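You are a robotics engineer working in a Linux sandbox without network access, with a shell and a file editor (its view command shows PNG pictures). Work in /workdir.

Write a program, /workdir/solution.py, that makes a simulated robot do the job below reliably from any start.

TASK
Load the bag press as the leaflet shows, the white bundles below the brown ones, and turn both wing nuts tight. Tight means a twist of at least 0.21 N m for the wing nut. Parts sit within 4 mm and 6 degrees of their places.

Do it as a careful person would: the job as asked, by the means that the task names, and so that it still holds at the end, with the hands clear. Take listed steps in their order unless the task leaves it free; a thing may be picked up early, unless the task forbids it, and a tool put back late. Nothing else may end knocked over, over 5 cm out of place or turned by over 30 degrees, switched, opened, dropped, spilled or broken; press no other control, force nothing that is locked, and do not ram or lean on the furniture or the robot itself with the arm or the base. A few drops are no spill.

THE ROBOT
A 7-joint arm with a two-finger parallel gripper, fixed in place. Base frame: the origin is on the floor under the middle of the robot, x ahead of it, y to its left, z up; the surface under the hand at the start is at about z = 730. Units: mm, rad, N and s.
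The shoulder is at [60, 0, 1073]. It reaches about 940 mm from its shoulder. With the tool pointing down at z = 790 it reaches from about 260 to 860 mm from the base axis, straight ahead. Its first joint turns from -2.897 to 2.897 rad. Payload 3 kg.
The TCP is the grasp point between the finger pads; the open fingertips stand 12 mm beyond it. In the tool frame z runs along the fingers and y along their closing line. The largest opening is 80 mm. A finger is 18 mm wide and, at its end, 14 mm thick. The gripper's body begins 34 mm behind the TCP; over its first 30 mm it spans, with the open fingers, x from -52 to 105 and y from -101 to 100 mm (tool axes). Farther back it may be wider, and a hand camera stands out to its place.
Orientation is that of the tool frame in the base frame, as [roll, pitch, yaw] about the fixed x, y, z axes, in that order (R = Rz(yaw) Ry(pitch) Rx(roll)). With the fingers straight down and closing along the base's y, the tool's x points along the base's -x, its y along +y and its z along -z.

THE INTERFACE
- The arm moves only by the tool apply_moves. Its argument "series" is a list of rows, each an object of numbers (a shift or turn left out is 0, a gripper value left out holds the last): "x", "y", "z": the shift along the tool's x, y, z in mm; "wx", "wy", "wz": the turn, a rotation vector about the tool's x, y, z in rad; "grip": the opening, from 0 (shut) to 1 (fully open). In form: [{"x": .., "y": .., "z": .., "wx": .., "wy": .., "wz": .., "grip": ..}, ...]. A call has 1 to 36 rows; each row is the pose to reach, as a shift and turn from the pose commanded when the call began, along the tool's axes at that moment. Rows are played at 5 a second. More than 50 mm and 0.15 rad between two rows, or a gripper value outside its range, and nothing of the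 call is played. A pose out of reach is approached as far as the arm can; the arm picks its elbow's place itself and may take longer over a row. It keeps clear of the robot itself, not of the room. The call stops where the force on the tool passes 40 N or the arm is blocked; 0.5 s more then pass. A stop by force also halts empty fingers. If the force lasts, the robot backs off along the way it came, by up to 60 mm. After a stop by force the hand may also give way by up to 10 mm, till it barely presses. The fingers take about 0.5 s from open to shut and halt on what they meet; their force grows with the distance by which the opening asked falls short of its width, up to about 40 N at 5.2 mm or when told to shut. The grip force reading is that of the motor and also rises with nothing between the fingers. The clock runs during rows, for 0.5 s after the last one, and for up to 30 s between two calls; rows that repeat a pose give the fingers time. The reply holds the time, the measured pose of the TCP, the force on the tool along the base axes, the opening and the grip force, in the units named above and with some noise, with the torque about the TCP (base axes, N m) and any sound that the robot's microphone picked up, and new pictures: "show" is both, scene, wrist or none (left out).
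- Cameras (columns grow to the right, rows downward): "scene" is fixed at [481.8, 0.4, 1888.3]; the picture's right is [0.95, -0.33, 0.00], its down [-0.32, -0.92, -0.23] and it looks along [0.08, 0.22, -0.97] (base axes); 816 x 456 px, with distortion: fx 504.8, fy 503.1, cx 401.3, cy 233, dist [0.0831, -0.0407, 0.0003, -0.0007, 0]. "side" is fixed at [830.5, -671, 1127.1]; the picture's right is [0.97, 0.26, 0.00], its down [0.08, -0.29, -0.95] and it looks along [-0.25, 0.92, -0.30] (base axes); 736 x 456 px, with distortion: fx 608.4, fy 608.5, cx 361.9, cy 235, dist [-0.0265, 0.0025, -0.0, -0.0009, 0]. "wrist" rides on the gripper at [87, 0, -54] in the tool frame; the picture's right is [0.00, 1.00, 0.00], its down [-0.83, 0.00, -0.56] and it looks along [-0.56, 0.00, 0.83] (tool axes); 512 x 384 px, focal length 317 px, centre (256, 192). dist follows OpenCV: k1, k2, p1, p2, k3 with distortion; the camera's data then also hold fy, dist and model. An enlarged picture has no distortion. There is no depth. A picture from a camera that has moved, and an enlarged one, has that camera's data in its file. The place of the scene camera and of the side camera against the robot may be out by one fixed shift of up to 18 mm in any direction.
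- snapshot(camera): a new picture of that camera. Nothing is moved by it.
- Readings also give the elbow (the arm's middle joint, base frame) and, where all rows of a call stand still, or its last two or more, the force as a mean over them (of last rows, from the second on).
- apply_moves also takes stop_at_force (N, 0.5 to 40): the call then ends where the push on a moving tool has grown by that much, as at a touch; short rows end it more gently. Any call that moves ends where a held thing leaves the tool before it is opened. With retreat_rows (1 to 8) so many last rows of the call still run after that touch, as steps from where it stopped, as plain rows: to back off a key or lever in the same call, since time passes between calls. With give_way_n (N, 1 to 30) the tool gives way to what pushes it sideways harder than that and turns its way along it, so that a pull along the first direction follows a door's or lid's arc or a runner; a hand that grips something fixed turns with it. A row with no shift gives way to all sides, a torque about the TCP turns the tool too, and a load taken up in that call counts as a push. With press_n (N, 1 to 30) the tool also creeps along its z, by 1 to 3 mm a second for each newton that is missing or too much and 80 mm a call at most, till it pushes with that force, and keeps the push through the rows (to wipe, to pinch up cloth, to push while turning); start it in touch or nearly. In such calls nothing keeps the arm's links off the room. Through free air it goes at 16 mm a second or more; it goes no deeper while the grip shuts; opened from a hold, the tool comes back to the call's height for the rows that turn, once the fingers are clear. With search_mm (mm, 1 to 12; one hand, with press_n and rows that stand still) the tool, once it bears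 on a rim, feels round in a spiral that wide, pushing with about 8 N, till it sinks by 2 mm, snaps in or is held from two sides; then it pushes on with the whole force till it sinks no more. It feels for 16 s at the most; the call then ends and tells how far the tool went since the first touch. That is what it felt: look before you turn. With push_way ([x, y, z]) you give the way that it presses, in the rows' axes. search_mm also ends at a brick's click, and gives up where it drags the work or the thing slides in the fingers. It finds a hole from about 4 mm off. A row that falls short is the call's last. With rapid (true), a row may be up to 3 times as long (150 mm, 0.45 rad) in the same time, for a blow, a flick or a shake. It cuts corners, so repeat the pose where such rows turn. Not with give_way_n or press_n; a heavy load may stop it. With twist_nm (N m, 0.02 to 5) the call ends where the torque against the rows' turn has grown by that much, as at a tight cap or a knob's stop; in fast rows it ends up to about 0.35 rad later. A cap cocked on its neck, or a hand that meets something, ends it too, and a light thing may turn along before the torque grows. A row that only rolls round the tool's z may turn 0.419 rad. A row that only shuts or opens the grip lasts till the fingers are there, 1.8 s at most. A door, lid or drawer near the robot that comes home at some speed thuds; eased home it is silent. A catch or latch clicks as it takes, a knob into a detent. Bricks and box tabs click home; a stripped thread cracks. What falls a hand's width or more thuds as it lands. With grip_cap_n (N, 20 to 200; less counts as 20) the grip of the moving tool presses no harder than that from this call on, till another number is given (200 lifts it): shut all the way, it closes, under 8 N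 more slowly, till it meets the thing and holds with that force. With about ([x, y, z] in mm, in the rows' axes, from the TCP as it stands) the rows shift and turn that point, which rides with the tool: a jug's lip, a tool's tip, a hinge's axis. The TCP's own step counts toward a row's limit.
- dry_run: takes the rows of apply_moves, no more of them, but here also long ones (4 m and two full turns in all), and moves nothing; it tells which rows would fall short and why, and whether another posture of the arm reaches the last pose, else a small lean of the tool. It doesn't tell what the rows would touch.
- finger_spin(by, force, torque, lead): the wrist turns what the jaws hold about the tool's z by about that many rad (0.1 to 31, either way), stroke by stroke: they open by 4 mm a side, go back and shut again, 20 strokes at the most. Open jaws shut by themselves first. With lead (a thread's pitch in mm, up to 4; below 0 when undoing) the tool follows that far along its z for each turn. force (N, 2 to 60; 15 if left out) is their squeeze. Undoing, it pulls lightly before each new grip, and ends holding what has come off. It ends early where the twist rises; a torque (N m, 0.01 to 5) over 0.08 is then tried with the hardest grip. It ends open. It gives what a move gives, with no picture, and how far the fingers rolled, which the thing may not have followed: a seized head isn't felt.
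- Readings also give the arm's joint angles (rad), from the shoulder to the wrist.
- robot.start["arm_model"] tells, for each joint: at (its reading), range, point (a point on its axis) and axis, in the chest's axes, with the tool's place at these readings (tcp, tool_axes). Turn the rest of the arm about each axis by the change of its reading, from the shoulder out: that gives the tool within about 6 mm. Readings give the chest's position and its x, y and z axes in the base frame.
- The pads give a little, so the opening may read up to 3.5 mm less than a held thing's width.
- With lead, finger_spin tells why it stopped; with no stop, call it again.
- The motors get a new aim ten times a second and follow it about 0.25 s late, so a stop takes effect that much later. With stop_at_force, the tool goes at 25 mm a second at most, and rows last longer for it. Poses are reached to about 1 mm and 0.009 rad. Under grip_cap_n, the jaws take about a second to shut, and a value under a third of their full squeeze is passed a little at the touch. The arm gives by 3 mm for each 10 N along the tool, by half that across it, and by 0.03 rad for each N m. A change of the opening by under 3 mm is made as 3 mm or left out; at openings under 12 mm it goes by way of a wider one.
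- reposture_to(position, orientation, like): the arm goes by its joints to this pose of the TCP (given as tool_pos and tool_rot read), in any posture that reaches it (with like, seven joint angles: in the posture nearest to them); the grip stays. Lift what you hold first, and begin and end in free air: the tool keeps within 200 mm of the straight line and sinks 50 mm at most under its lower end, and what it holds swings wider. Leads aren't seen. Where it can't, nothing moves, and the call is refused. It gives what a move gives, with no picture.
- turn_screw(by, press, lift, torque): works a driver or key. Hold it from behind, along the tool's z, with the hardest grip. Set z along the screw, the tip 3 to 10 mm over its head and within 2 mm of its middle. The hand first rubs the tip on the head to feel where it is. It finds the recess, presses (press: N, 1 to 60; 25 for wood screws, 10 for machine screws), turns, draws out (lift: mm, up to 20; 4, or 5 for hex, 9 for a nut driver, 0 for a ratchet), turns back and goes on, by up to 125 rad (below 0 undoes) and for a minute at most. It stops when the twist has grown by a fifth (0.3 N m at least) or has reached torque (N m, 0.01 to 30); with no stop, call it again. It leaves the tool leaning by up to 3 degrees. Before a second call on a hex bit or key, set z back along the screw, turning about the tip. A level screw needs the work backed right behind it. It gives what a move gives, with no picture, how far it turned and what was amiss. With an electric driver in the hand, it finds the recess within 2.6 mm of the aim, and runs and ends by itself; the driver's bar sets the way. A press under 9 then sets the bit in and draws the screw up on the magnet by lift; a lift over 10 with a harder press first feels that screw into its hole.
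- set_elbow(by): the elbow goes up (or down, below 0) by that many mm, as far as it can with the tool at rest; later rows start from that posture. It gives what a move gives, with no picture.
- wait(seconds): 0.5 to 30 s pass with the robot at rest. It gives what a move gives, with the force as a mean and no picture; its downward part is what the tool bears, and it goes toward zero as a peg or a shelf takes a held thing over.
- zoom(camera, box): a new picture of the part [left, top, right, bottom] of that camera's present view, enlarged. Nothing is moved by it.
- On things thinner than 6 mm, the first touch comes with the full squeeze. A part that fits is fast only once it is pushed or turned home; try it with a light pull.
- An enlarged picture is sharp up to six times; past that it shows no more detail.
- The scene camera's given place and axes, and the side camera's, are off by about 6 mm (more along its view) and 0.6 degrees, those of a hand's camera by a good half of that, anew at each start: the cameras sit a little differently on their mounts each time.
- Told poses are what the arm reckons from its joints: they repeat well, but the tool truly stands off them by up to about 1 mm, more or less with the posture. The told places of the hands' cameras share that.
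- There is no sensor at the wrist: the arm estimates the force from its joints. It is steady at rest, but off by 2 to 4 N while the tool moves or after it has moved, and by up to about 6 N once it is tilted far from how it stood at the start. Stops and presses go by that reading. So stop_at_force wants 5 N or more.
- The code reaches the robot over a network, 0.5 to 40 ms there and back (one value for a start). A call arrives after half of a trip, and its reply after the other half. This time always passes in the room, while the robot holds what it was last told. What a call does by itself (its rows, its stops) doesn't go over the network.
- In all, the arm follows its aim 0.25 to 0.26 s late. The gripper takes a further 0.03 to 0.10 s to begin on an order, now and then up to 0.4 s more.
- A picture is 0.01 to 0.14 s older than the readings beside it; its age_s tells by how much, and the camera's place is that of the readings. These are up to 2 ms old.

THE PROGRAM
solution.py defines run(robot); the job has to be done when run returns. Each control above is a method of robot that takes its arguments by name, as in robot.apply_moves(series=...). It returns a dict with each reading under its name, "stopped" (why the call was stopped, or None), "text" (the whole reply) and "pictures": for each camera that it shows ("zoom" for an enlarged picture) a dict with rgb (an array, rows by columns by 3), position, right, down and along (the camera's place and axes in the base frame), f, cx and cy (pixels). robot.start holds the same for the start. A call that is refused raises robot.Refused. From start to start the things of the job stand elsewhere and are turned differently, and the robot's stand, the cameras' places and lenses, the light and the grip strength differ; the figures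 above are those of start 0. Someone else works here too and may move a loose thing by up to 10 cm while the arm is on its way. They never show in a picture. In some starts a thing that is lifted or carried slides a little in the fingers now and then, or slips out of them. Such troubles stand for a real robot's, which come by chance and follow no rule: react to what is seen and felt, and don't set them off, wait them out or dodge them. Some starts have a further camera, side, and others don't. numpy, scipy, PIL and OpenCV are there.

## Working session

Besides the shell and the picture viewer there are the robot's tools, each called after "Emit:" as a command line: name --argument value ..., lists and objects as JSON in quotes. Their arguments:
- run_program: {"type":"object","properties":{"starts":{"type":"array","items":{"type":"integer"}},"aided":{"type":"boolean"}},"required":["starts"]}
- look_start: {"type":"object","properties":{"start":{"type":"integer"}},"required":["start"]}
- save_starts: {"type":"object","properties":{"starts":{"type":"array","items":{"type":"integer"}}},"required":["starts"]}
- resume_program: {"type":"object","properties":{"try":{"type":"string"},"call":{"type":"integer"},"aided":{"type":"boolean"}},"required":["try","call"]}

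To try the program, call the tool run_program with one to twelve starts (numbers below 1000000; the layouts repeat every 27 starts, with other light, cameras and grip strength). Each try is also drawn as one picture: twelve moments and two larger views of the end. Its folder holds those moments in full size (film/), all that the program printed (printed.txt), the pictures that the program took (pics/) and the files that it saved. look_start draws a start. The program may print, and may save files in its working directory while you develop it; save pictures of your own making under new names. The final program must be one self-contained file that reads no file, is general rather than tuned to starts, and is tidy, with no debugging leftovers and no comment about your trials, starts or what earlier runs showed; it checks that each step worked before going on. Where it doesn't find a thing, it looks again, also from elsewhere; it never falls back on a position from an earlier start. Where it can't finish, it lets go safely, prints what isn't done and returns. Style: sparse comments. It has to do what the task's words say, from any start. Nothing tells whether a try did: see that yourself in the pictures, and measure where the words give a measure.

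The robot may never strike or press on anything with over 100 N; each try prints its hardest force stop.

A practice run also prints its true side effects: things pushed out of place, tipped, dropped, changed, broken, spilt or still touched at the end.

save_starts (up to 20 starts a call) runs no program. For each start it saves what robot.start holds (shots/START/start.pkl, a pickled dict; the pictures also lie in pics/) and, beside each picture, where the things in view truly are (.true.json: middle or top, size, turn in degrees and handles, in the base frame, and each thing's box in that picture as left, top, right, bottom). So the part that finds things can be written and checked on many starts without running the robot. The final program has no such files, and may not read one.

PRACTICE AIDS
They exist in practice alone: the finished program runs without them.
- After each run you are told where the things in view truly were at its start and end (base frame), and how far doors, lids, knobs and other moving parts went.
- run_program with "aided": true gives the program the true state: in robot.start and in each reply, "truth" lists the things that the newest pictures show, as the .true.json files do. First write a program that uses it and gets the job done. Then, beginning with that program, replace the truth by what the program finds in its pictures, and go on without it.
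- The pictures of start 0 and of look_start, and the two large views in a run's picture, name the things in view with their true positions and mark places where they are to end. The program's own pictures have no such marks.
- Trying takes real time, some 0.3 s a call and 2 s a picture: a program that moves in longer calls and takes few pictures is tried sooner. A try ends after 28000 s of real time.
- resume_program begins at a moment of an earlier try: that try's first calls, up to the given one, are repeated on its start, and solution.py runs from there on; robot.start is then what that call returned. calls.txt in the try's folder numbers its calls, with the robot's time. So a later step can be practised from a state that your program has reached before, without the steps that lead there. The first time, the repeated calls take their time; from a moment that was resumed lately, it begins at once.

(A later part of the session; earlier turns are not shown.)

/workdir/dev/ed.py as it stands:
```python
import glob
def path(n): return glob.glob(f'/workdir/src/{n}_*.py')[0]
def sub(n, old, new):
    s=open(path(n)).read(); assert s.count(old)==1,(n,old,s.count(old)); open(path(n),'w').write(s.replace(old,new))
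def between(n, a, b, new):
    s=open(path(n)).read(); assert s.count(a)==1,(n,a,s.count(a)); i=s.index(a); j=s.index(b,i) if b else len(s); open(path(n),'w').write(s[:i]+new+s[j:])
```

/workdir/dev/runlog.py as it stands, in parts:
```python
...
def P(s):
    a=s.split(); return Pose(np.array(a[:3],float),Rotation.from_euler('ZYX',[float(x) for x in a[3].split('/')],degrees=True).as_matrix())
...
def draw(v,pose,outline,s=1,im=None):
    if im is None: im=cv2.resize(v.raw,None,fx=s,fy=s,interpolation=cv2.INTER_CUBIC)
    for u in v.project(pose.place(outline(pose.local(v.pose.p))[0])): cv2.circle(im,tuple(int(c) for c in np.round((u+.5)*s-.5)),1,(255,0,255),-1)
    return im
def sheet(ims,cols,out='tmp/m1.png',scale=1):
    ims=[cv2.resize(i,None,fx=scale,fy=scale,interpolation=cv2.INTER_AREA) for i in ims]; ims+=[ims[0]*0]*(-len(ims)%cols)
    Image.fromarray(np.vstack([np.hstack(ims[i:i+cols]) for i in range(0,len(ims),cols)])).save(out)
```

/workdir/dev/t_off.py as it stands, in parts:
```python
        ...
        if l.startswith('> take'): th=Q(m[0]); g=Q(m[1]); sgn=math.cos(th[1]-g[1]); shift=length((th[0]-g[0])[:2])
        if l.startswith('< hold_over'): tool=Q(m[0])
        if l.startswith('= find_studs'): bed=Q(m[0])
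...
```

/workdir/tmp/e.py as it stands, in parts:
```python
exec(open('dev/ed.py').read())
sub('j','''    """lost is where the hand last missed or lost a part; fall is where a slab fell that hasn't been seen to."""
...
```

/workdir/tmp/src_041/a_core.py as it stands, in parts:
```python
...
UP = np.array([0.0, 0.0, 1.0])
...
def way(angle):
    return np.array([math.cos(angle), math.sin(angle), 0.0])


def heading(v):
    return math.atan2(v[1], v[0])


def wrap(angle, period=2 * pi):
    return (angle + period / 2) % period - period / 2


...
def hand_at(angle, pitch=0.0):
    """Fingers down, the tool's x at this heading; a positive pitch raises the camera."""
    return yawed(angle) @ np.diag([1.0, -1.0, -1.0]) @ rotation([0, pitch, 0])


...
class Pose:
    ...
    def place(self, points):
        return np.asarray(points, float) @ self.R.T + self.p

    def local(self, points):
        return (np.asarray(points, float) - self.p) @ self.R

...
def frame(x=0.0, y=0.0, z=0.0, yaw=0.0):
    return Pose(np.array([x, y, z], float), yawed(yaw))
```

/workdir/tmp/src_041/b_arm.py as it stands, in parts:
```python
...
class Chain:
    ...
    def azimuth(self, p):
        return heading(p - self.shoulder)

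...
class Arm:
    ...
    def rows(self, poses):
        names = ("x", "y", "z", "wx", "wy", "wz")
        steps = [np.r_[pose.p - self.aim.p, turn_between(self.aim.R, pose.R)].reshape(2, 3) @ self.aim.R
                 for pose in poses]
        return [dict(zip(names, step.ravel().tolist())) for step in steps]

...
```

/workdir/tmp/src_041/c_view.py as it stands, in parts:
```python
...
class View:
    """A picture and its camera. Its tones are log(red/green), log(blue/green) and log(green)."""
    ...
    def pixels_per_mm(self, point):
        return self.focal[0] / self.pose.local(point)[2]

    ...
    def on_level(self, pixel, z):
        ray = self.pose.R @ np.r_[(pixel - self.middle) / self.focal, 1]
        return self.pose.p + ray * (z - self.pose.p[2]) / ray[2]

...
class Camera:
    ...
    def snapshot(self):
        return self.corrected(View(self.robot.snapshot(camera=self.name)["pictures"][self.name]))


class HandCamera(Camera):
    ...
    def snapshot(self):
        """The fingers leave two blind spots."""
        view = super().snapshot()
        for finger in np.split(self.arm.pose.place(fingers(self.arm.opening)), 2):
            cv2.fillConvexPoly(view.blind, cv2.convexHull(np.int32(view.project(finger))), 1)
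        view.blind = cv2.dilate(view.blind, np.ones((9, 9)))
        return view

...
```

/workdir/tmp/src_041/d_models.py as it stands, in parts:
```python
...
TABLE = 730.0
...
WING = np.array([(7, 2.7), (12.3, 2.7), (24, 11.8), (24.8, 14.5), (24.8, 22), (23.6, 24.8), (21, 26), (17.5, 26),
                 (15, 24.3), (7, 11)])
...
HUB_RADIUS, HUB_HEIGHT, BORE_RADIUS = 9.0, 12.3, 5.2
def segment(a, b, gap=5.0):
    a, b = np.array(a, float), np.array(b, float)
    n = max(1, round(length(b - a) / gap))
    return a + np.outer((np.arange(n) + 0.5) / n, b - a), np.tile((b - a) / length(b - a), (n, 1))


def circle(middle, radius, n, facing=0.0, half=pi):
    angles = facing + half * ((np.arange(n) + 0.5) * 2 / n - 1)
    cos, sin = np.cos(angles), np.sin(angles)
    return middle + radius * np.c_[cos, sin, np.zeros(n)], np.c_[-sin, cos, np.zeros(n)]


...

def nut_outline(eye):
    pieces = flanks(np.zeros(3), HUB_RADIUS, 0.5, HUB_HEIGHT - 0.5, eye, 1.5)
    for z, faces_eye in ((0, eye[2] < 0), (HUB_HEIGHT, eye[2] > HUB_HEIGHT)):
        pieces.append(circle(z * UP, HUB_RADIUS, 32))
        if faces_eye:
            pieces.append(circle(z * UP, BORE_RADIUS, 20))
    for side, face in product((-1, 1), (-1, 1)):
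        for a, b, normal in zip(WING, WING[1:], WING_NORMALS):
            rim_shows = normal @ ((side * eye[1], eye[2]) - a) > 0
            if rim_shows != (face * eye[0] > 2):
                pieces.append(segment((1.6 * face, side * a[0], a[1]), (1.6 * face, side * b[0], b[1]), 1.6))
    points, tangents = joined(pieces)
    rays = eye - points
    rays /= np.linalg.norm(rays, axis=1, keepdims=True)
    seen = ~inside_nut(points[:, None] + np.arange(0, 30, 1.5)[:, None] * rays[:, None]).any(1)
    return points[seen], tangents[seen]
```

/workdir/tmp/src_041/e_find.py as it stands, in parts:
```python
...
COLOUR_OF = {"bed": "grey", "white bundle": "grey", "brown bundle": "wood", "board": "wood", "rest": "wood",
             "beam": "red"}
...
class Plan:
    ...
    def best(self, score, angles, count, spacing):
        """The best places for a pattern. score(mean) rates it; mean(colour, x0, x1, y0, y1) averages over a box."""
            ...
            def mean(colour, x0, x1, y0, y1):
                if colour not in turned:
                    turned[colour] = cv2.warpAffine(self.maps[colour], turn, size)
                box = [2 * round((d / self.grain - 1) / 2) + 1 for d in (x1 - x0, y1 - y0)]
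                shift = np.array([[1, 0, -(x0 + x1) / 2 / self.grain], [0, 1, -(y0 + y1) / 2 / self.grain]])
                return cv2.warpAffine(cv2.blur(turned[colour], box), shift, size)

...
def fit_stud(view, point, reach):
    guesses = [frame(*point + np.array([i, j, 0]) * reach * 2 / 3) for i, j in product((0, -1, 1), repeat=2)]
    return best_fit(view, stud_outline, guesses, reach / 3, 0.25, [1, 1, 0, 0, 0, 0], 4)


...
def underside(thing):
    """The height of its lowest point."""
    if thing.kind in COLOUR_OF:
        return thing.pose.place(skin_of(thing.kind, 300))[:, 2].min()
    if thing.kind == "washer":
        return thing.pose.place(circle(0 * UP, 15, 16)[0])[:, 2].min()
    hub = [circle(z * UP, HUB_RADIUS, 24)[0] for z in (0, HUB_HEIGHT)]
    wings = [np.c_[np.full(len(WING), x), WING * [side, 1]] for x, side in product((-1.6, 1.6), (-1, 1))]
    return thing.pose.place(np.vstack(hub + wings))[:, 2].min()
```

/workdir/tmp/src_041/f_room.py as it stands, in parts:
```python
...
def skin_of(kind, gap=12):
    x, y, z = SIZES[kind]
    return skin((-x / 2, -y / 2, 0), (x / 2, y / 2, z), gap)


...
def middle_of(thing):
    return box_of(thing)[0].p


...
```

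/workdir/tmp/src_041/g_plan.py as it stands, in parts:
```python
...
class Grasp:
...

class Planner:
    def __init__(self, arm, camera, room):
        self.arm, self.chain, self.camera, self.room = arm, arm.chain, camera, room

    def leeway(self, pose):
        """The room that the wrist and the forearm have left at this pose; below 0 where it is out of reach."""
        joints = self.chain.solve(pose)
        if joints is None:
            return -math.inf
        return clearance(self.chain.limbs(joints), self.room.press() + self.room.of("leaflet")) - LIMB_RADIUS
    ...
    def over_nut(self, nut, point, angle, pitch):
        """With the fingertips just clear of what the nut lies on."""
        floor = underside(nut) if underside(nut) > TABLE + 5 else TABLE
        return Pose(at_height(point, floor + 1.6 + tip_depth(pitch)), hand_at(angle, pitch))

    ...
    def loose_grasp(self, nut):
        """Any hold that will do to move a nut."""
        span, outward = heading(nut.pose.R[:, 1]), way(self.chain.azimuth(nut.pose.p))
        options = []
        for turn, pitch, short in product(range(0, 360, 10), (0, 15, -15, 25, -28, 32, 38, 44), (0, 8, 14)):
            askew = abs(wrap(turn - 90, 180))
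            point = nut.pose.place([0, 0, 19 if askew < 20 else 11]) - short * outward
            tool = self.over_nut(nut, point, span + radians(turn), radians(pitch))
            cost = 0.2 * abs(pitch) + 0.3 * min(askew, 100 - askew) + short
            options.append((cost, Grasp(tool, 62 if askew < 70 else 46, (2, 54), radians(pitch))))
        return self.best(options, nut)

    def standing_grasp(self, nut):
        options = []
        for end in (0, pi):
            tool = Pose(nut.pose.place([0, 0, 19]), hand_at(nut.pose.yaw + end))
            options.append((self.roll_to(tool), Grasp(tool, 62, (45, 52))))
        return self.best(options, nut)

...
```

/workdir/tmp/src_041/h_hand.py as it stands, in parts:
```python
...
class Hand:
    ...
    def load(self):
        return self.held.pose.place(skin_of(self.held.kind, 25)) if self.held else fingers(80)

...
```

```bash
cd /workdir; sed -n '205,232p' runs/041_start1008/log.txt | cut -c1-170; grep -n -i "force" runs/041_start1006/calls.txt | head; grep -c . runs/041_start1006/calls.txt; grep -n "passed its" runs/041_start1006/log.txt | cut -c1-250;  grep -n "passed its\|tool passed" runs/0[34]*/log.txt | cut -c1-190 | tail -20
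```

```text
    = slabs_in . [823.6, 117.9, 730.0] -> [board<848.2 118.0 730.0 63.7/0.0/0.0>0.92]
    pic #200 wrist
    = slabs_in . [848.2, 118.0, 730.0] -> [board<848.5 118.2 730.0 63.8/0.0/0.0>0.91]
  < measure_slab board<848.5 118.2 730.0 63.8/0.0/0.0>0.91
  = drag board<848.5 118.2 730.0 63.8/0.0/0.0>0.91 -> [<849.9 121.0 754.7 h63.8/25.0> [[-5.3, -10.8, 0.0] [-21.4, -16.2, 0.0]]]
  > drag board<848.5 118.2 730.0 63.8/0.0/0.0>0.91 <849.9 121.0 754.7 h63.8/25.0> [[-5.3, -10.8, 0.0] [-21.4, -16.2, 0.0]] #200
    reposture #203
    = lower 747.61 6 29 -> False <850.4 120.7 754.9 h63.7/25.1> F [-1.5, -1.3, 4.3] T 0.17 op 0.00 16: the force on the tool chan
  > measure_slab board<828.9 102.6 730.0 63.8/0.0/0.0>0.91 #208
    reposture #211
    pic #212 wrist
    = slabs_in . [828.9, 102.6, 730.0] -> [board<846.1 116.6 730.0 63.7/0.0/0.0>0.90]
    pic #214 wrist
    = slabs_in . [846.1, 116.6, 730.0] -> [board<846.0 116.2 730.0 63.7/0.0/0.0>0.91]
  < measure_slab board<846.0 116.2 730.0 63.7/0.0/0.0>0.91
  = drag board<846.0 116.2 730.0 63.7/0.0/0.0>0.91 -> [<847.3 119.0 754.7 h63.7/25.0> [[-5.3, -10.8, 0.0] [-21.4, -16.2, 0.0]]]
  > drag board<846.0 116.2 730.0 63.7/0.0/0.0>0.91 <847.3 119.0 754.7 h63.7/25.0> [[-5.3, -10.8, 0.0] [-21.4, -16.2, 0.0]] #214
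    reposture #217
    = lower 747.69 6 29 -> False <846.9 118.4 755.0 h63.6/25.0> F [-1.9, 0.6, 1.7] T -0.08 op 0.00 15: the force on the tool chan
    STOP #220 stopped in row 5: the force on the tool passed its limit at 40 N (the readings are from after the stop); the commanded pose is now the measured one
  > measure_slab board<824.6 100.5 730.0 63.7/0.0/0.0>0.91 #223
    reposture #226
    pic #227 wrist
    = slabs_in . [824.6, 100.5, 730.0] -> [board<843.7 114.4 730.0 63.7/0.0/0.0>0.91]
    pic #229 wrist
    = slabs_in . [843.7, 114.4, 730.0] -> [board<843.7 114.7 730.0 63.7/0.0/0.0>0.91]
  < measure_slab board<843.7 114.7 730.0 63.7/0.0/0.0>0.91
  = drag board<843.7 114.7 730.0 63.7/0.0/0.0>0.91 -> [<843.7 114.7 752.0 h78.7/0.0> [[-10.8, 5.3, 0.0] [-21.5, 10.6, 0.0]]]
913
runs/037_start61/log.txt:449:    STOP #419 stopped in row 13: the force on the tool passed its limit at 40 N (the readings are from after the stop); the commanded pose is now the measured on
runs/037_start61/log.txt:450:  !! measure_slab stopped in row 13: the force on the tool passed its limit at 40 N (the readings are from after the stop); the commanded pose is now the measure
runs/037_start61/log.txt:475:    STOP #438 stopped in row 13: the force on the tool passed its limit at 57 N (the readings are from after the stop); the commanded pose is now the measured on
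runs/037_start61/log.txt:476:  !! measure_slab stopped in row 13: the force on the tool passed its limit at 57 N (the readings are from after the stop); the commanded pose is now the measure
runs/037_start61/log.txt:502:    STOP #458 stopped in row 13: the force on the tool passed its limit at 40 N (the readings are from after the stop); the commanded pose is now the measured on
runs/037_start61/log.txt:503:  !! measure_slab stopped in row 13: the force on the tool passed its limit at 40 N (the readings are from after the stop); the commanded pose is now the measure
runs/037_start61/log.txt:507:  STOP #460 stopped in row 3: the force on the tool passed its limit at 50 N (the readings are from after the stop); the commanded pose is now the measured one
runs/037_start61/log.txt:508:  !! stud_tip stopped in row 3: the force on the tool passed its limit at 50 N (the readings are from after the stop); the commanded pose is now the measured one
runs/037_start61/log.txt:517:    STOP #466 stopped in row 13: the force on the tool passed its limit at 48 N (the readings are from after the stop); the commanded pose is now the measured on
runs/037_start61/log.txt:518:  !! measure_slab stopped in row 13: the force on the tool passed its limit at 48 N (the readings are from after the stop); the commanded pose is now the measure
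runs/037_start61/log.txt:543:    STOP #485 stopped in row 13: the force on the tool passed its limit at 40 N (the readings are from after the stop); the commanded pose is now the measured on
runs/037_start61/log.txt:544:  !! measure_slab stopped in row 13: the force on the tool passed its limit at 40 N (the readings are from after the stop); the commanded pose is now the measure
runs/037_start61/log.txt:569:    STOP #504 stopped in row 13: the force on the tool passed its limit at 40 N (the readings are from after the stop); the commanded pose is now the measured on
runs/037_start61/log.txt:570:  !! measure_slab stopped in row 13: the force on the tool passed its limit at 40 N (the readings are from after the stop); the commanded pose is now the measure
runs/037_start61/log.txt:574:  STOP #506 stopped in row 3: the force on the tool passed its limit at 50 N (the readings are from after the stop); the commanded pose is now the measured one
runs/037_start61/log.txt:575:  !! stud_tip stopped in row 3: the force on the tool passed its limit at 50 N (the readings are from after the stop); the commanded pose is now the measured one
runs/037_start65/log.txt:234:        STOP #225 stopped in row 8: the force on the tool passed its limit at 40 N (the readings are from after the stop); the commanded pose is now the measured
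runs/037_start68/log.txt:695:    STOP #747 stopped in row 8: the force on the tool passed its limit at 40 N (the readings are from after the stop); the commanded pose is now the measured one
runs/040_start65/log.txt:167:    STOP #161 stopped in row 5: the force on the tool passed its limit at 40 N (the readings are from after the stop); the commanded pose is now the measured one
runs/041_start1008/log.txt:224:    STOP #220 stopped in row 5: the force on the tool passed its limit at 40 N (the readings are from after the stop); the commanded pose is now the measured o
```

```bash
cd /workdir; cat > tmp/t.py <<'E'
import glob,re,numpy as np
num=lambda s:np.array([float(x) for x in s.split()[:2]])
for d in sorted(glob.glob('runs/03[3-9]_*')+glob.glob('runs/04*')):
    try: L=[l.strip() for l in open(d+'/log.txt')]
    except: continue
    out=[]
    for i,l in enumerate(L):
        if l.startswith('> drag'):
            m=re.findall(r'<([^>]*)>',l); kind=l.split('<')[0][7:]
            p0=num(m[0]); pitch=m[1].split('/')[-1]
            try:
                j=next(j for j in range(i,len(L)) if L[j].startswith('> measure_slab')); k=next(j for j in range(i,len(L)) if L[j].startswith('< measure_slab'))
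                p1=num(re.findall(r'<([^>]*)>',L[j])[0]); p2=num(re.findall(r'<([^>]*)>',L[k][2:])[0])
                out.append('%s p%d %d/%d%s'%(kind[:2]+kind[-1],float(pitch),np.linalg.norm(p2-p0),np.linalg.norm(p1-p0),'!' if any('STOP' in x for x in L[i:j]) else ''))
            except Exception as e: pass
    if out: print(d[5:],' | '.join(out[:9]))
E
python3 tmp/t.py
```

```text
033_start27 bre p15 23/23 | bem p0 19/22
033_start29 bod p0 47/47 | bem p0 22/25
033_start37 bem p0 87/87
033_start38 whe p15 53/54 | bem p0 8/13
033_start44 bod p0 25/24 | bre p15 0/0! | bre p15 47/50
033_start45 bod p0 11/11 | bem p0 23/24
035_start28 bem p15 80/96 | bem p0 84/87
035_start30 bre p0 43/41
035_start33 bem p25 107/162 | bem p25 62/69
035_start34 bod p0 46/51 | bem p0 15/17
035_start41 bem p25 16/34 | bem p25 10/10
035_start42 bre p25 49/51
035_start46 bre p0 22/24 | bod p0 35/38
035_start47 bod p0 39/42
035_start48 bod p0 49/49
035_start49 bem p0 30/34
035_start51 bod p0 32/38 | bod p0 9/9 | bem p0 71/72
036_start28 bem p15 73/95 | bem p15 11/15 | bem p0 86/86
036_start30 bre p25 45/46 | bre p0 42/42
036_start52 bod p0 29/33 | bod p25 81/82
036_start53 bem p0 99/99
036_start54 whe p0 10/10 | bre p25 22/22 | bem p0 23/22
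036_start55 bem p15 153/155 | bem p15 13/22 | bem p-25 111/126 | bem p25 10/26
036_start56 bod p0 47/47 | bem p0 22/24
036_start57 bre p0 41/41
036_start74 bod p0 41/43
037_start47 whe p0 2/0! | whe p0 1/0! | whe p0 25/25 | bod p0 32/31 | bod p0 37/43 | bod p0 9/10 | bod p-25 2/0 | bod p-25 0/0 | bod p-25 3/0
037_start51 whe p0 95/95 | whe p0 32/35 | bod p0 39/37
037_start52 bod p0 97/33 | bod p0 36/37 | bod p25 79/82 | bod p0 42/43
037_start60 whe p0 110/114 | bem p25 136/162 | bem p25 45/49
037_start61 whe p25 82/82
037_start63 bod p25 25/25 | bod p0 25/26
037_start64 whe p0 109/110 | whe p0 37/42
037_start65 whe p25 53/52 | whe p-25 22/22 | bem p0 10/12
037_start67 whe p0 9/9
037_start68 bre p0 22/27 | bod p0 46/48 | bem p25 63/32!
039_start64 whe p0 22/21 | bod p0 22/21 | bre p-25 58/57 | bre p0 10/9 | bod p0 11/9 | bre p0 22/22 | bre p-25 57/58 | bem p0 85/84
039_start66 bod p0 22/22 | whe p35 58/58 | whe p35 158/158 | whe p25 127/128
039_start67 whe p0 11/10
040_start47 bod p0 47/47
040_start61 bod p0 46/46 | bod p25 21/23 | bem p0 35/35
040_start63 bod p25 23/25 | bem p0 11/12
040_start65 whe p25 48/48! | bre p0 10/9 | bre p0 46/45 | bem p0 23/24
040_start66 whe p35 58/58 | whe p35 158/158 | whe p25 111/112 | whe p0 11/11 | whe p0 16/16 | bod p0 11/11 | bod p-15 22/23 | bod p0 11/12
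041_start1001 bod p0 41/42 | bem p0 71/24
041_start1002 bre p0 46/46
041_start1005 bem p25 204/154 | bem p-15 4/23 | bem p15 10/46 | bem p15 35/34
041_start1006 bod p0 15/20 | bod p0 1/3 | bod p0 2/1 | bod p0 2/2 | bod p0 0/0 | bod p0 0/1 | bod p0 15/23 | bem p0 0/3 | bem p0 12/16
041_start1007 bod p0 22/22
041_start1008 bod p25 1/26 | bod p25 3/25 | bod p25 2/26! | bod p0 20/23 | bem p0 1/4 | bem p0 0/4 | bem p0 0/1 | bem p0 1/4 | bem p0 0/0
041_start1009 bem p0 87/87
041_start1010 whe p25 0/0 | whe p25 48/47 | bod p0 11/18 | bod p0 12/16 | bem p0 8/12
041_start1011 whe p35 59/58 | whe p35 48/48 | whe p25 41/41 | bem p0 120/120
```

```bash
cd /workdir; sed -n '200,209p' runs/041_start1008/calls.txt; cat > solution.py <<'E'
import numpy as np
from scipy.spatial.transform import Rotation
def run(robot):
    r=robot.start
    R=Rotation.from_euler('xyz',r['tool_rot']).as_matrix()
    def go(ds,**k):
        nonlocal r
        r=robot.apply_moves(series=[dict(zip('xyz',(np.array(d,float)@R).tolist())) for d in ds],**k)
        print('  ',np.round(ds[-1],1),k,r['tool_pos'],r['force'],str(r['stopped'] or '')[:60])
    def where():
        T=robot.snapshot(camera='wrist')['truth']
        print('board',[t['centre'] for t in T if t['name']=='press board' and t['centre'][2]<745])
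    print(r['tool_pos'],r['tool_rot']); where()
    u=np.array([-.6,-.8,0])
    for mode in ('d1','d2','d3','p4','p8'):
        print(mode)
        go([[0,0,-2*i] for i in range(1,16)],stop_at_force=6)
        if mode[0]=='d':
            for _ in range(int(mode[1])): go([[0,0,-.5],[0,0,-1],[0,0,-1]])
            go([u*1.6*i for i in range(1,9)],stop_at_force=25)
        else:
            go([[0,0,0]]*5,press_n=int(mode[1]),push_way=(np.array([0,0,-1.])@R).tolist())
            go([u*1.6*i for i in range(1,9)],press_n=int(mode[1]),push_way=(np.array([0,0,-1.])@R).tolist())
        go([[0,0,15]]*2); where()
E
```

```text
200 315.9 s snapshot
201 321.6 s apply_moves
202 324.5 s apply_moves
203 325.7 s reposture_to
204 327.2 s apply_moves
205 331.0 s apply_moves
206 332.5 s apply_moves
207 337.1 s apply_moves
208 338.9 s apply_moves
209 342.1 s apply_moves
```

Emit:
resume_program --try "041_start1008" --call 204 --aided true

```text
start 1008: the program ran to its end; ended at 366 s after 29 calls; force stops 1, the hardest at 40 N; side effects: none; picture: runs/042_start1008/film.png
truly, at the start (base frame, mm): press bed middle [449.0, 385.0, 801.0], turned -40.0 degrees; white bag bundle middle [154.0, 588.0, 738.0], turned -39.0 degrees; press board middle [625.0, 267.0, 735.0], turned 47.0 degrees; white bag bundle middle [356.0, 319.0, 738.0], turned 126.0 degrees; press board middle [694.0, 183.0, 735.0], turned 36.0 degrees; brown bag bundle middle [249.0, 491.0, 738.0], turned 43.0 degrees; press board middle [849.0, 119.0, 735.0], turned 64.0 degrees; brown bag bundle middle [127.0, 751.0, 738.0], turned -55.0 degrees; press beam middle [574.0, 542.0, 741.0], turned -47.0 degrees; washer middle [343.0, 654.0, 748.0], turned -45.0 degrees; washer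 middle [382.0, 615.0, 748.0], turned -45.0 degrees; wing nut middle [418.0, 643.0, 739.0], turned 22.0 degrees; wing nut middle [412.0, 734.0, 739.0], turned 62.0 degrees
truly, at the end (base frame, mm): press bed middle [449.0, 385.0, 801.0], turned -40.0 degrees; white bag bundle middle [448.0, 387.0, 778.0], turned -40.0 degrees; press board middle [449.0, 385.0, 765.0], turned 140.0 degrees; white bag bundle middle [450.0, 385.0, 752.0], turned 140.0 degrees; press board middle [448.0, 387.0, 791.0], turned 140.0 degrees; brown bag bundle middle [448.0, 385.0, 804.0], turned -40.0 degrees; press board middle [843.0, 112.0, 735.0], turned 64.0 degrees; brown bag bundle middle [127.0, 751.0, 738.0], turned -55.0 degrees; press beam middle [574.0, 542.0, 741.0], turned -47.0 degrees; washer middle [343.0, 654.0, 748.0], turned -45.0 degrees; washer middle [382.0, 615.0, 748.0], turned -45.0 degrees; wing nut middle [418.0, 643.0, 739.0], turned 22.0 degrees; wing nut middle [412.0, 734.0, 739.0], turned 62.0 degrees
[849.7, 120.8, 776.5] [-3.141, -0.44, 1.112]
board [[848.0, 118.0, 735.0]]
d1
   [  0   0 -30] {'stop_at_force': 6} [850.4, 120.7, 755.0] [1.0, 1.0, -0.6] stopped in row 15: the force on the tool changed by as much 
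   [ 0  0 -1] {} [850.0, 121.0, 755.0] [0.6, 1.8, 1.2] 
   [ -7.7 -10.2   0. ] {'stop_at_force': 25} [842.3, 110.9, 754.9] [1.1, 3.3, 0.8] 
   [ 0  0 15] {} [842.0, 111.4, 768.2] [1.2, 0.8, -2.1] 
board [[847.0, 117.0, 735.0]]
d2
   [  0   0 -30] {'stop_at_force': 6} [842.6, 110.7, 754.9] [0.3, 1.2, -1.7] stopped in row 10: the force on the tool changed by as much 
   [ 0  0 -1] {} [842.7, 110.7, 754.9] [0.2, 1.5, 0.7] 
   [ 0  0 -1] {} [842.7, 110.7, 754.9] [0.5, 1.9, 1.4] 
   [ -7.7 -10.2   0. ] {'stop_at_force': 25} [835.0, 100.7, 754.8] [1.3, 2.7, 3.2] 
   [ 0  0 15] {} [834.0, 101.0, 767.9] [0.4, -0.5, -0.8] 
board [[845.0, 115.0, 735.0]]
d3
   [  0   0 -30] {'stop_at_force': 6} [834.7, 100.5, 754.7] [0.6, 1.7, -2.5] stopped in row 10: the force on the tool changed by as much 
   [ 0  0 -1] {} [834.8, 100.6, 754.7] [1.0, 1.7, 0.0] 
   [ 0  0 -1] {} [834.8, 100.5, 754.7] [-0.2, 2.0, 1.5] 
   [ 0  0 -1] {} [834.5, 100.4, 754.7] [0.3, 1.6, 3.7] 
   [ -7.7 -10.2   0. ] {'stop_at_force': 25} [827.0, 91.0, 754.9] [2.6, 2.6, 4.5] 
   [ 0  0 15] {} [826.6, 90.6, 767.0] [0.9, 0.2, -0.5] 
board [[845.0, 114.0, 735.0]]
p4
   [  0   0 -30] {'stop_at_force': 6} [826.9, 90.2, 754.8] [0.2, -0.5, -0.1] stopped in row 9: the force on the tool changed by as much a
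   [0 0 0] {'press_n': 4, 'push_way': [-0.42593946506599967, 0.0005362042896894237, 0.9047515043282601]} [827.4, 90.4, 754.9] [-0.2, 0.0, 5.1] 
   [ -7.7 -10.2   0. ] {'press_n': 4, 'push_way': [-0.42593946506599967, 0.0005362042896894237, 0.9047515043282601]} [819.1, 80.3, 754.9] [-0.1, 1.6, 2.5] 
   [ 0  0 15] {} [818.9, 80.1, 767.3] [1.6, 0.2, 0.0] 
board [[844.0, 113.0, 735.0]]
p8
   [  0   0 -30] {'stop_at_force': 6} [819.4, 80.1, 754.8] [-1.3, -0.7, 2.2] stopped in row 10: the force on the tool changed by as much 
   [0 0 0] {'press_n': 8, 'push_way': [-0.42593946506599967, 0.0005362042896894237, 0.9047515043282601]} [819.5, 80.2, 754.6] [-1.0, -0.2, 7.9] 
   [ -7.7 -10.2   0. ] {'press_n': 8, 'push_way': [-0.42593946506599967, 0.0005362042896894237, 0.9047515043282601]} [812.8, 71.1, 754.8] [1.1, 2.3, 7.3] 
   [ 0  0 15] {} [812.6, 71.1, 755.0] [0.2, -0.2, -0.8] stopped in row 2: the force on the tool passed its limit at 
board [[843.0, 112.0, 735.0]]
```

```bash
cd /workdir; cat > solution.py <<'E'
def run(robot):
    print(robot.start['tool_pos'])
E
```

```text
(no output)
```

Emit:
resume_program --try "041_start1002" --call 481

```text
start 1002: the program ran to its end; ended at 702 s after 0 calls; force stops 0; side effects: none; picture: runs/043_start1002/film.png
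truly, at the start (base frame, mm): press bed middle [405.0, 423.0, 801.0], turned -41.0 degrees; white bag bundle middle [168.0, 577.0, 738.0], turned 48.0 degrees; press board middle [632.0, 364.0, 735.0], turned 46.0 degrees; white bag bundle middle [289.0, 379.0, 738.0], turned 131.0 degrees; press board middle [637.0, 245.0, 735.0], turned 50.0 degrees; brown bag bundle middle [252.0, 550.0, 738.0], turned 45.0 degrees; press board middle [747.0, 60.0, 735.0], turned -7.0 degrees; brown bag bundle middle [76.0, 757.0, 738.0], turned 119.0 degrees; press beam middle [531.0, 551.0, 741.0], turned 148.0 degrees; washer middle [320.0, 686.0, 748.0], turned -48.0 degrees; washer middle [356.0, 645.0, 748.0], turned -48.0 degrees; wing nut middle [455.0, 769.0, 739.0], turned 169.0 degrees; wing nut middle [383.0, 800.0, 739.0], turned -84.0 degrees
truly, at the end (base frame, mm): press bed middle [405.0, 423.0, 801.0], turned -41.0 degrees; white bag bundle middle [405.0, 423.0, 778.0], turned -41.0 degrees; press board middle [406.0, 422.0, 791.0], turned 139.0 degrees; white bag bundle middle [406.0, 422.0, 752.0], turned 138.0 degrees; press board middle [405.0, 423.0, 765.0], turned 139.0 degrees; brown bag bundle middle [406.0, 422.0, 829.0], turned -41.0 degrees; press board middle [406.0, 423.0, 816.0], turned -42.0 degrees; brown bag bundle middle [405.0, 423.0, 804.0], turned 138.0 degrees; press beam middle [406.0, 423.0, 848.0], turned 138.0 degrees; washer middle [487.0, 351.0, 861.0], turned -78.0 degrees; washer middle [324.0, 495.0, 861.0], turned -48.0 degrees; wing nut middle [455.0, 769.0, 739.0], turned 169.0 degrees; wing nut middle [370.0, 763.0, 738.0], turned 13.0 degrees; washer rest middle [306.0, 701.0, 738.0], turned -48.0 degrees; leaflet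 middle [738.0, 640.0, 863.0], turned -42.0 degrees; banded white bag stack middle [318.0, 1110.0, 753.0], turned 45.0 degrees
[453.8, 762.8, 925.0]
```

```bash
cd /workdir; cat > solution.py <<'E'
import numpy as np
from scipy.spatial.transform import Rotation
def run(robot):
    r=robot.start
    R=Rotation.from_euler('xyz',r['tool_rot']).as_matrix()
    for i in range(7):
        d=np.array([0,0,-21.])
        r=robot.apply_moves(series=[dict(zip('xyz',(d@R).tolist()))]*2)
        T=robot.snapshot(camera='wrist')['truth']
        print(r['tool_pos'],r['force'],[t['centre'] for t in T if t['name']=='wing nut'])
E
```

```text
(no output)
```

Emit:
resume_program --try "041_start1002" --call 481 --aided true

```text
start 1002: the program ran to its end; ended at 709 s after 14 calls; force stops 0; side effects: none; picture: runs/044_start1002/film.png
truly, at the start (base frame, mm): press bed middle [405.0, 423.0, 801.0], turned -41.0 degrees; white bag bundle middle [168.0, 577.0, 738.0], turned 48.0 degrees; press board middle [632.0, 364.0, 735.0], turned 46.0 degrees; white bag bundle middle [289.0, 379.0, 738.0], turned 131.0 degrees; press board middle [637.0, 245.0, 735.0], turned 50.0 degrees; brown bag bundle middle [252.0, 550.0, 738.0], turned 45.0 degrees; press board middle [747.0, 60.0, 735.0], turned -7.0 degrees; brown bag bundle middle [76.0, 757.0, 738.0], turned 119.0 degrees; press beam middle [531.0, 551.0, 741.0], turned 148.0 degrees; washer middle [320.0, 686.0, 748.0], turned -48.0 degrees; washer middle [356.0, 645.0, 748.0], turned -48.0 degrees; wing nut middle [455.0, 769.0, 739.0], turned 169.0 degrees; wing nut middle [383.0, 800.0, 739.0], turned -84.0 degrees
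truly, at the end (base frame, mm): press bed middle [405.0, 423.0, 801.0], turned -41.0 degrees; white bag bundle middle [405.0, 423.0, 778.0], turned -41.0 degrees; press board middle [406.0, 422.0, 791.0], turned 139.0 degrees; white bag bundle middle [406.0, 422.0, 752.0], turned 138.0 degrees; press board middle [405.0, 423.0, 765.0], turned 139.0 degrees; brown bag bundle middle [406.0, 422.0, 829.0], turned -41.0 degrees; press board middle [406.0, 423.0, 816.0], turned -42.0 degrees; brown bag bundle middle [405.0, 423.0, 804.0], turned 138.0 degrees; press beam middle [406.0, 423.0, 848.0], turned 138.0 degrees; washer middle [487.0, 351.0, 861.0], turned -78.0 degrees; washer middle [324.0, 495.0, 861.0], turned -48.0 degrees; wing nut middle [517.0, 793.0, 738.0], turned -173.0 degrees; wing nut middle [370.0, 763.0, 738.0], turned 13.0 degrees; washer rest middle [306.0, 701.0, 738.0], turned -48.0 degrees; leaflet middle [738.0, 640.0, 863.0], turned -42.0 degrees; banded white bag stack middle [318.0, 1110.0, 753.0], turned 45.0 degrees
[453.5, 763.0, 904.2] [-1.2, -1.4, -0.2] [[455.0, 769.0, 739.0], [370.0, 763.0, 738.0]]
[454.3, 762.5, 883.5] [-0.4, 0.0, -0.8] [[455.0, 769.0, 739.0], [370.0, 763.0, 738.0]]
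[453.5, 763.0, 861.6] [-0.6, -0.4, 0.2] [[455.0, 769.0, 739.0], [370.0, 763.0, 738.0]]
[453.9, 763.2, 840.8] [-1.5, -0.8, -1.5] [[455.0, 769.0, 739.0], [370.0, 763.0, 738.0]]
[454.0, 763.7, 820.0] [-1.1, -2.3, -0.7] [[517.0, 793.0, 738.0], [370.0, 763.0, 738.0]]
[453.9, 763.3, 798.9] [-0.6, -0.7, -0.4] [[517.0, 793.0, 738.0], [370.0, 763.0, 738.0]]
[454.0, 763.4, 777.6] [-0.1, -0.9, 0.9] [[517.0, 793.0, 738.0], [370.0, 763.0, 738.0]]
```

```bash
cd /workdir; dev/lg 041_start1000 | head -14 | cut -c1-220; for r in runs/03[5-6]_* runs/041_*; do grep -h "= adjust" $r/log.txt | tail -1 | sed 's/.*-> //' | awk '{printf "%s ", $1}'; done; echo; dev/lg 041_start1010 | head -14 | cut -c1-250; cat dev/data.py
```

```text
> get_bearings #0
= read_scene . leaflet<994.3 23.4 730.0 -88.1>0.98 brown bundle<614.0 379.8 730.0 9.0>0.97 brown bundle<645.8 191.9 730.0 0.8>0.94 board<719.0 -314.4 730.0 1.8>0.97 bed<7
!! adjust the studs aren't to be seen
> recover #16
= grip 80 -> 80.00 <805.4 -8.8 1019.8 h-0.8/-0.2> F [-0.1, -2.1, -3.2] T -0.24 op 80.00 
> get_bearings #17
= read_scene . leaflet<994.3 23.4 730.0 -88.1>0.99 brown bundle<614.0 379.8 730.0 9.0>0.98 brown bundle<645.8 191.9 730.0 0.8>0.94 bed<713.5 -10.1 730.0 89.6>0.97 board<7
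!! adjust the studs aren't to be seen
> recover #34
= grip 80 -> 80.00 <805.0 -9.1 1019.7 h-1.1/0.0> F [0.1, -1.7, -0.9] T -0.07 op 80.00 
> get_bearings #35
= read_scene . leaflet<994.3 23.4 730.0 -88.1>0.98 brown bundle<614.0 379.8 730.0 9.0>0.97 brown bundle<645.9 191.9 730.0 0.8>0.94 board<719.0 -314.4 730.0 1.8>0.97 bed<7
!! adjust the studs aren't to be seen
> recover #52
0.28 0.28 0.46 0.34 0.40 0.25 0.42 0.38 0.30 0.47 0.34 0.38 0.43 0.42 0.51 0.65 0.46 0.24 0.42 0.45 0.48 0.25 0.46 0.37 0.01 0.24 1.05 0.41 0.28 0.40 0.32 0.44 0.31 0.25 0.68 0.26 
> get_bearings #0
= read_scene . leaflet<944.7 56.3 730.0 -87.5>0.99 board<673.0 -323.3 730.0 -0.1>0.94 bed<684.9 -10.1 730.0 84.3>0.95 board<714.2 -242.1 730.0 -0.7>0.94 board<653.6 -501.
= adjust [[-1 .] [1 .] [-1 .] [1 .]] 15 -> 0.07 <676.0 -26.9 730.0 84.4> <-2.7 -1.1 -2.9 0.0/-0.3/0.1> <0.0 0.0 0.0 0.0>
= adjust [[-1 .] [1 .] [-1 .] [1 .] +8] 12 -> 1.32 <675.8 -27.5 730.0 84.4> <-3.9 -1.3 -3.7 -0.1/-0.0/0.1> <-0.2 -0.5 -0.3 0.0>
= adjust [[-1 .] [1 .] [-1 .] [1 .] +8] 3 -> 1.30 <675.8 -27.5 730.0 84.4> <-4.0 -1.3 -3.7 -0.1/-0.0/0.1> <-0.2 -0.5 -0.3 0.0>
!! get_bearings the hand's camera couldn't be calibrated
> recover #36
= grip 80 -> 80.10 <686.8 80.9 924.9 h84.3/0.1> F [0.6, -1.2, 0.6] T -0.09 op 80.10 
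> get_bearings #38
= read_scene . leaflet<944.7 56.3 730.0 -87.5>0.98 board<673.1 -323.3 730.0 -0.1>0.94 board<714.2 -242.1 730.0 -0.7>0.94 bed<684.9 -10.6 730.0 84.3>0.92 board<653.7 -501.
= adjust [[-1 .] [1 .] [-1 .] [1 .]] 15 -> 0.07 <675.8 -26.7 730.0 84.5> <-2.1 -0.9 -3.0 -0.1/-0.4/0.1> <0.0 0.0 0.0 0.0>
= adjust [[-1 .] [1 .] [-1 .] [1 .] +8] 12 -> 0.68 <675.6 -27.7 730.0 84.4> <-4.1 -1.1 -3.1 -0.1/-0.0/0.1> <-0.4 -0.8 -0.2 0.0>
= adjust [[-1 .] [1 .] [-1 .] [1 .] +8] 3 -> 0.68 <675.6 -27.7 730.0 84.4> <-4.1 -1.1 -3.1 -0.1/-0.0/0.1> <-0.4 -0.8 -0.2 0.0>
= slabs_in . [675.6, -27.7, 730.0] -> [beam<803.8 -61.4 730.0 87.4>0.78 board<705.2 -257.8 730.0 179.3>0.86 white bundle<554.8 33.7 730.0 77.1>0.86 white bundle<839.6 231
import pickle,glob,json,os,sys
import numpy as np
os.chdir('/workdir')
def src(*names):
    return ''.join(open(glob.glob(f'/workdir/src/{n}_*.py')[0]).read() for n in names)
def logs():
    out={}
    for f in sorted(glob.glob('runs/02[01]_start*/log.pkl')):
        out[int(f.split('start')[1].split('/')[0])]=pickle.load(open(f,'rb'))
    return out
def shot(k):
    s=pickle.load(open(f'shots/{k}/start.pkl','rb')); T={}
    for c in ('scene','side','wrist'):
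        f=f'shots/{k}/pics/000_{c}.true.json'
        if os.path.exists(f):
            for t in json.load(open(f))['things']: T[(t['name'],tuple(t['centre']))]=t
    return s,list(T.values())
```

```bash
cd /workdir; cat > tmp/t.py <<'E'
exec(open('dev/runlog.py').read())
def view(f):
    pic=json.load(open(f[:-3]+'json')); pic['rgb']=np.array(Image.open(f).convert('RGB')); v=View(pic); v.raw=pic['rgb']; return v
ims=[]
for d in sorted(glob.glob('runs/041_*')+glob.glob('runs/036_*')):
    fs=sorted((f for f in glob.glob(d+'/pics/*_zoom.png')),key=lambda f:int(f.split('/')[-1].split('_')[0]))[:4]
    out=[]
    for f in fs:
        v=view(f); p=v.on_level(v.size/2,TABLE+142)
        pose,share=fit_stud(v,p,15); out.append(share)
        if '1000' in d: ims.append(cv2.resize(draw(v,pose,stud_outline),(512,384))); print(v.noise,v.size,v.pixels_per_mm(p))
    print(d[5:],np.round(out,2))
sheet(ims,4,scale=0.7)
E
python3 tmp/t.py
```

```text
036_start28 [0.45 0.33 0.49 0.35]
036_start30 [0.83 0.56 0.68 0.61]
036_start47 [0.93 0.63 0.87 0.67]
036_start52 [0.71 0.36 0.52 0.4 ]
036_start53 [0.56 0.34 0.48 0.32]
036_start54 [0.89 0.67 0.85 0.66]
036_start55 [0.72 0.48 0.71 0.44]
036_start56 [0.41 0.48 0.42 0.43]
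036_start57 [0.51 0.33 0.48 0.34]
036_start58 [0.73 0.54 0.7  0.52]
036_start59 [0.89 0.75 0.85 0.74]
036_start74 [0.58 0.4  0.54 0.44]
5.3062797 [512 384] 7.045831611642169
5.678383 [512 384] 7.15336256687333
5.6434627 [512 384] 7.26960999676562
5.388202 [512 384] 7.184868376928534
041_start1000 [0.5  0.42 0.46 0.42]
041_start1001 [0.64 0.61 0.67 0.69]
041_start1002 [0.72 0.56 0.63 0.76]
041_start1003 [0.46 0.48 0.43 0.47]
041_start1004 [0.66 0.51 0.69 0.6 ]
041_start1005 [0.58 0.62 0.77 0.7 ]
041_start1006 [0.65 0.61 0.57 0.68]
041_start1007 [0.6  0.62 0.68 0.54]
041_start1008 [0.59 0.63 0.76 0.69]
041_start1009 [0.68 0.61 0.71 0.79]
041_start1010 [0.61 0.58 0.73 0.78]
041_start1011 [0.66 0.66 0.79 0.78]
```

View /workdir/tmp/m1.png

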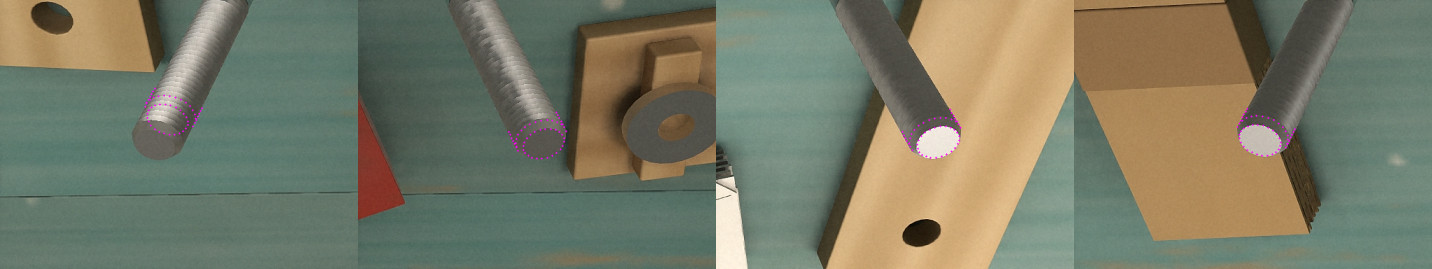

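```bash
cd /workdir; cat > tmp/t.py <<'E'
exec(open('dev/runlog.py').read())
from collections import Counter
C=Counter(); rows=[]
for d in sorted(glob.glob('runs/03[3-9]_*')+glob.glob('runs/04[01]*')):
    try: L=[l.strip() for l in open(d+'/log.txt')]
    except: continue
    for i,l in enumerate(L):
        if l.startswith('> take nut'):
            m=re.findall(r'<([^>]*)>',l); nut=P(m[0]); g=m[1].split(); h,p=[float(x) for x in g[3][1:].split('/')]
            tool=Pose(np.array(g[:3],float),hand_at(radians(h),radians(p)))
            tilt=math.degrees(math.acos(nut.R[2,2])); ask=abs(math.degrees(wrap(heading(nut.R[:,1])-radians(h)-pi/2,pi)))
            kind='raise' if any(x.startswith('> raise_nut') for x in L[i-16:i]) else 'stand' if any(x.startswith('< stand_nut') for x in L[i-16:i]) else 'loose'
            j=next(j for j in range(i+1,len(L)+1) if j==len(L) or L[j].startswith(('!!','< set_down','< hold_over')))
            res=L[j][:44] if L[j].startswith('!!') else 'ok'
            op=[x.split()[4] for x in L[i:j] if x.startswith('= grip 0')]
            C[kind,res=='ok']+=1
            if kind=='loose': rows.append((round(ask),'%s tilt%d p%d x%.0f op%s %s'%(d[5:].replace('_start','.'),tilt,p,tool.local(nut.place([0,0,15]))[0],op[:1],res.replace('!! ',''))))
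print(C)
ok=[a for a,s in rows if s.endswith('ok')]; print('ok askew',sorted(ok))
for a,s in sorted(rows):
    if not s.endswith('ok'): print(a,s)
E
python3 tmp/t.py
```

```text
Traceback (most recent call last):
  File "/workdir/tmp/t.py", line 11, in <module>
    tilt=math.degrees(math.acos(nut.R[2,2])); ask=abs(math.degrees(wrap(heading(nut.R[:,1])-radians(h)-pi/2,pi)))
                      ~~~~~~~~~^^^^^^^^^^^^
ValueError: math domain error
```

```bash
cd /workdir; sed -i 's/math.acos(nut.R\[2,2\])/math.acos(min(1,nut.R[2,2]))/' tmp/t.py; python3 tmp/t.py
```

```text
Traceback (most recent call last):
  File "/workdir/tmp/t.py", line 9, in <module>
    m=re.findall(r'<([^>]*)>',l); nut=P(m[0]); g=m[1].split(); h,p=[float(x) for x in g[3][1:].split('/')]
                                      ~^^^^^^
  File "<string>", line 6, in P
ValueError: could not convert string to float: 'h54.1'
```

```bash
cd /workdir; sed -i "s/nut=P(m\[0\]); /\n            if 'h' in m[0]: print('upside down',d,l[:120]); continue\n            nut=P(m[0]); /" tmp/t.py; python3 tmp/t.py
```

```text
upside down runs/035_start49 > take nut<334.6 553.4 747.2 h54.1/-53.3>0.78 G<329.7 546.0 746.5 h-64.6/32.0>62 #435
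Counter({('raise', True): 102, ('stand', True): 77, ('loose', True): 50, ('raise', False): 13, ('loose', False): 12, ('stand', False): 6})
ok askew [0, 0, 0, 0, 0, 0, 0, 0, 0, 0, 0, 0, 0, 0, 0, 0, 0, 0, 10, 10, 10, 20, 20, 20, 30, 30, 40, 40, 70, 70, 70, 80, 80, 80, 80, 80, 90, 90, 90, 90, 90, 90, 90, 90, 90, 90, 90, 90, 90, 90]
0 035.28 tilt89 p0 x4 op[] take the hand met something over the nut
10 035.28 tilt88 p0 x4 op[] take the hand met something over the nut
10 035.28 tilt89 p0 x4 op[] take the hand met something over the nut
10 035.28 tilt89 p0 x4 op[] take the hand met something over the nut
10 035.28 tilt89 p0 x4 op[] take the hand met something over the nut
10 035.28 tilt90 p0 x4 op[] take the hand met something over the nut
10 035.28 tilt90 p0 x4 op[] take the hand met something over the nut
30 036.30 tilt83 p32 x-6 op['0.00'] take the grip missed the nut
30 041.1002 tilt89 p32 x-7 op['0.00'] take the grip missed the nut
40 035.30 tilt90 p38 x-2 op['15.20'] take the nut slipped out
50 035.42 tilt89 p0 x-15 op['0.00'] take the grip missed the nut
90 036.54 tilt90 p32 x-4 op['11.60'] set_down the nut slipped out
```

```bash
cd /workdir; cat > tmp/e1.py <<'E'
exec(open('dev/ed.py').read())
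sub('d','''def nut_outline(eye):''','''@cache
def nut_skin():
    hub = [circle(z * UP, HUB_RADIUS, 36)[0] for z in np.linspace(0, HUB_HEIGHT, 6)]
    rim = np.vstack([segment((1.6, *a), (1.6, *b), 1)[0] for a, b in zip(WING, WING[1:])])
    return np.vstack(hub + [rim * [face, side, 1] for face, side in product((-1, 1), repeat=2)])


def nut_outline(eye):''')
between('e','''    if thing.kind in COLOUR_OF:
        return thing.pose.place(skin_of(thing.kind, 300))[:, 2].min()''',None,'''    points = {"washer": circle(0 * UP, 15, 16)[0], "nut": nut_skin()}.get(thing.kind, skin_of(thing.kind, 300))
    return thing.pose.place(points)[:, 2].min()


''')
sub('g','''class Planner:
''','''def pinch(points):
    """For a thing's points in the tool frame: the middle of what the fingers would close on, and the risk of a slip."""
    def between(aside, deeper):
        return points[(np.abs(points[:, 0] - aside) < 9) & (points[:, 2] < 12 + deeper)]

    held, shifted = between(0, 0), [between(*shift) for shift in ((-1.5, 0), (1.5, 0), (0, -1.5), (0, 1.5))]
    if min(map(len, shifted)) < 12:
        return 0.0, math.inf
    low, high = held[:, 1].min(), held[:, 1].max()
    left, right = held[held[:, 1] < low + 0.7, ::2], held[held[:, 1] > high - 0.7, ::2]
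    slant = np.linalg.norm(left[:, None] - right, axis=-1).min() / max(high - low, 3)
    a, b, c, d = (np.ptp(part[:, 1]) for part in shifted)
    return (low + high) / 2, slant + (abs(a - b) + abs(c - d)) / 6


class Planner:
''')
between('g','''        span, outward = heading(nut.pose.R[:, 1]), way(self.chain.azimuth(nut.pose.p))''','''    def standing_grasp''','''        span, points = heading(nut.pose.R[:, 1]), nut.pose.place(nut_skin())
        options = []
        for turn, pitch, off in product(range(0, 360, 10), (0, 15, -15, 25, -28, 32, 38, 44), range(-24, 25, 4)):
            angle = span + radians(turn)
            tool = self.over_nut(nut, middle_of(nut) + off * way(angle), angle, radians(pitch))
            local = tool.local(points)
            middle, risk = pinch(local)
            if risk < 1.2:
                opening = min(80, 2 * np.abs(local[:, 1] - middle).max() + 13)
                grasp = Grasp(tool @ frame(y=middle), opening, (1.2, 54), radians(pitch))
                options.append((60 * risk + 0.2 * abs(pitch) + 0.5 * abs(local[:, 0].mean()), grasp))
        return self.best(options, nut)

''')
E
python3 tmp/e1.py; cat dev/t_room.py | head -30
```

```text
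exec(open('/workdir/dev/runlog.py').read()); exec(src('g'))
class Rb: pass
def load(f):
    k=int(f.split('start')[1].split('/')[0]); T,area,bp,bR,n=pickle.load(open(f,'rb'))
    s,_=shot(k%27); r=Rb(); r.start=s; arm=Arm(r); room=Room()
    room.things=[Thing(a,Pose(p,R),sc) for a,p,R,sc in T]; room.area=area; room.bed=Pose(bp,bR)
    for kind in ORDER[:n-3]: room.parts.append(Thing(kind,frame(z=room.top())))
    return room,Planner(arm,HandCamera(arm),room)
def top(room,extra=(),s=0.45):
    im=np.full((500,500,3),255,np.uint8); c=room.bed.p[:2]
    px=lambda p:np.int32((np.asarray(p)[...,:2]-c)*[s,-s]+250)
    cv2.polylines(im,[px(room.area[:,0])],True,(0,200,0))
    for t in room.things+room.press()+list(extra):
        m,h=box_of(t); q=m.place(np.array([(-1,-1,-1),(1,-1,-1),(1,1,-1),(-1,1,-1)])*h)
        cv2.polylines(im,[px(q)],True,(255,0,0) if t in extra else (0,0,0)); 
        if t.kind not in('stud',): cv2.putText(im,t.kind[:3],tuple(px(m.p).tolist()),0,.35,(0,0,255))
    cv2.circle(im,tuple(px([60,0]).tolist()),5,(255,0,0))
    return im
```

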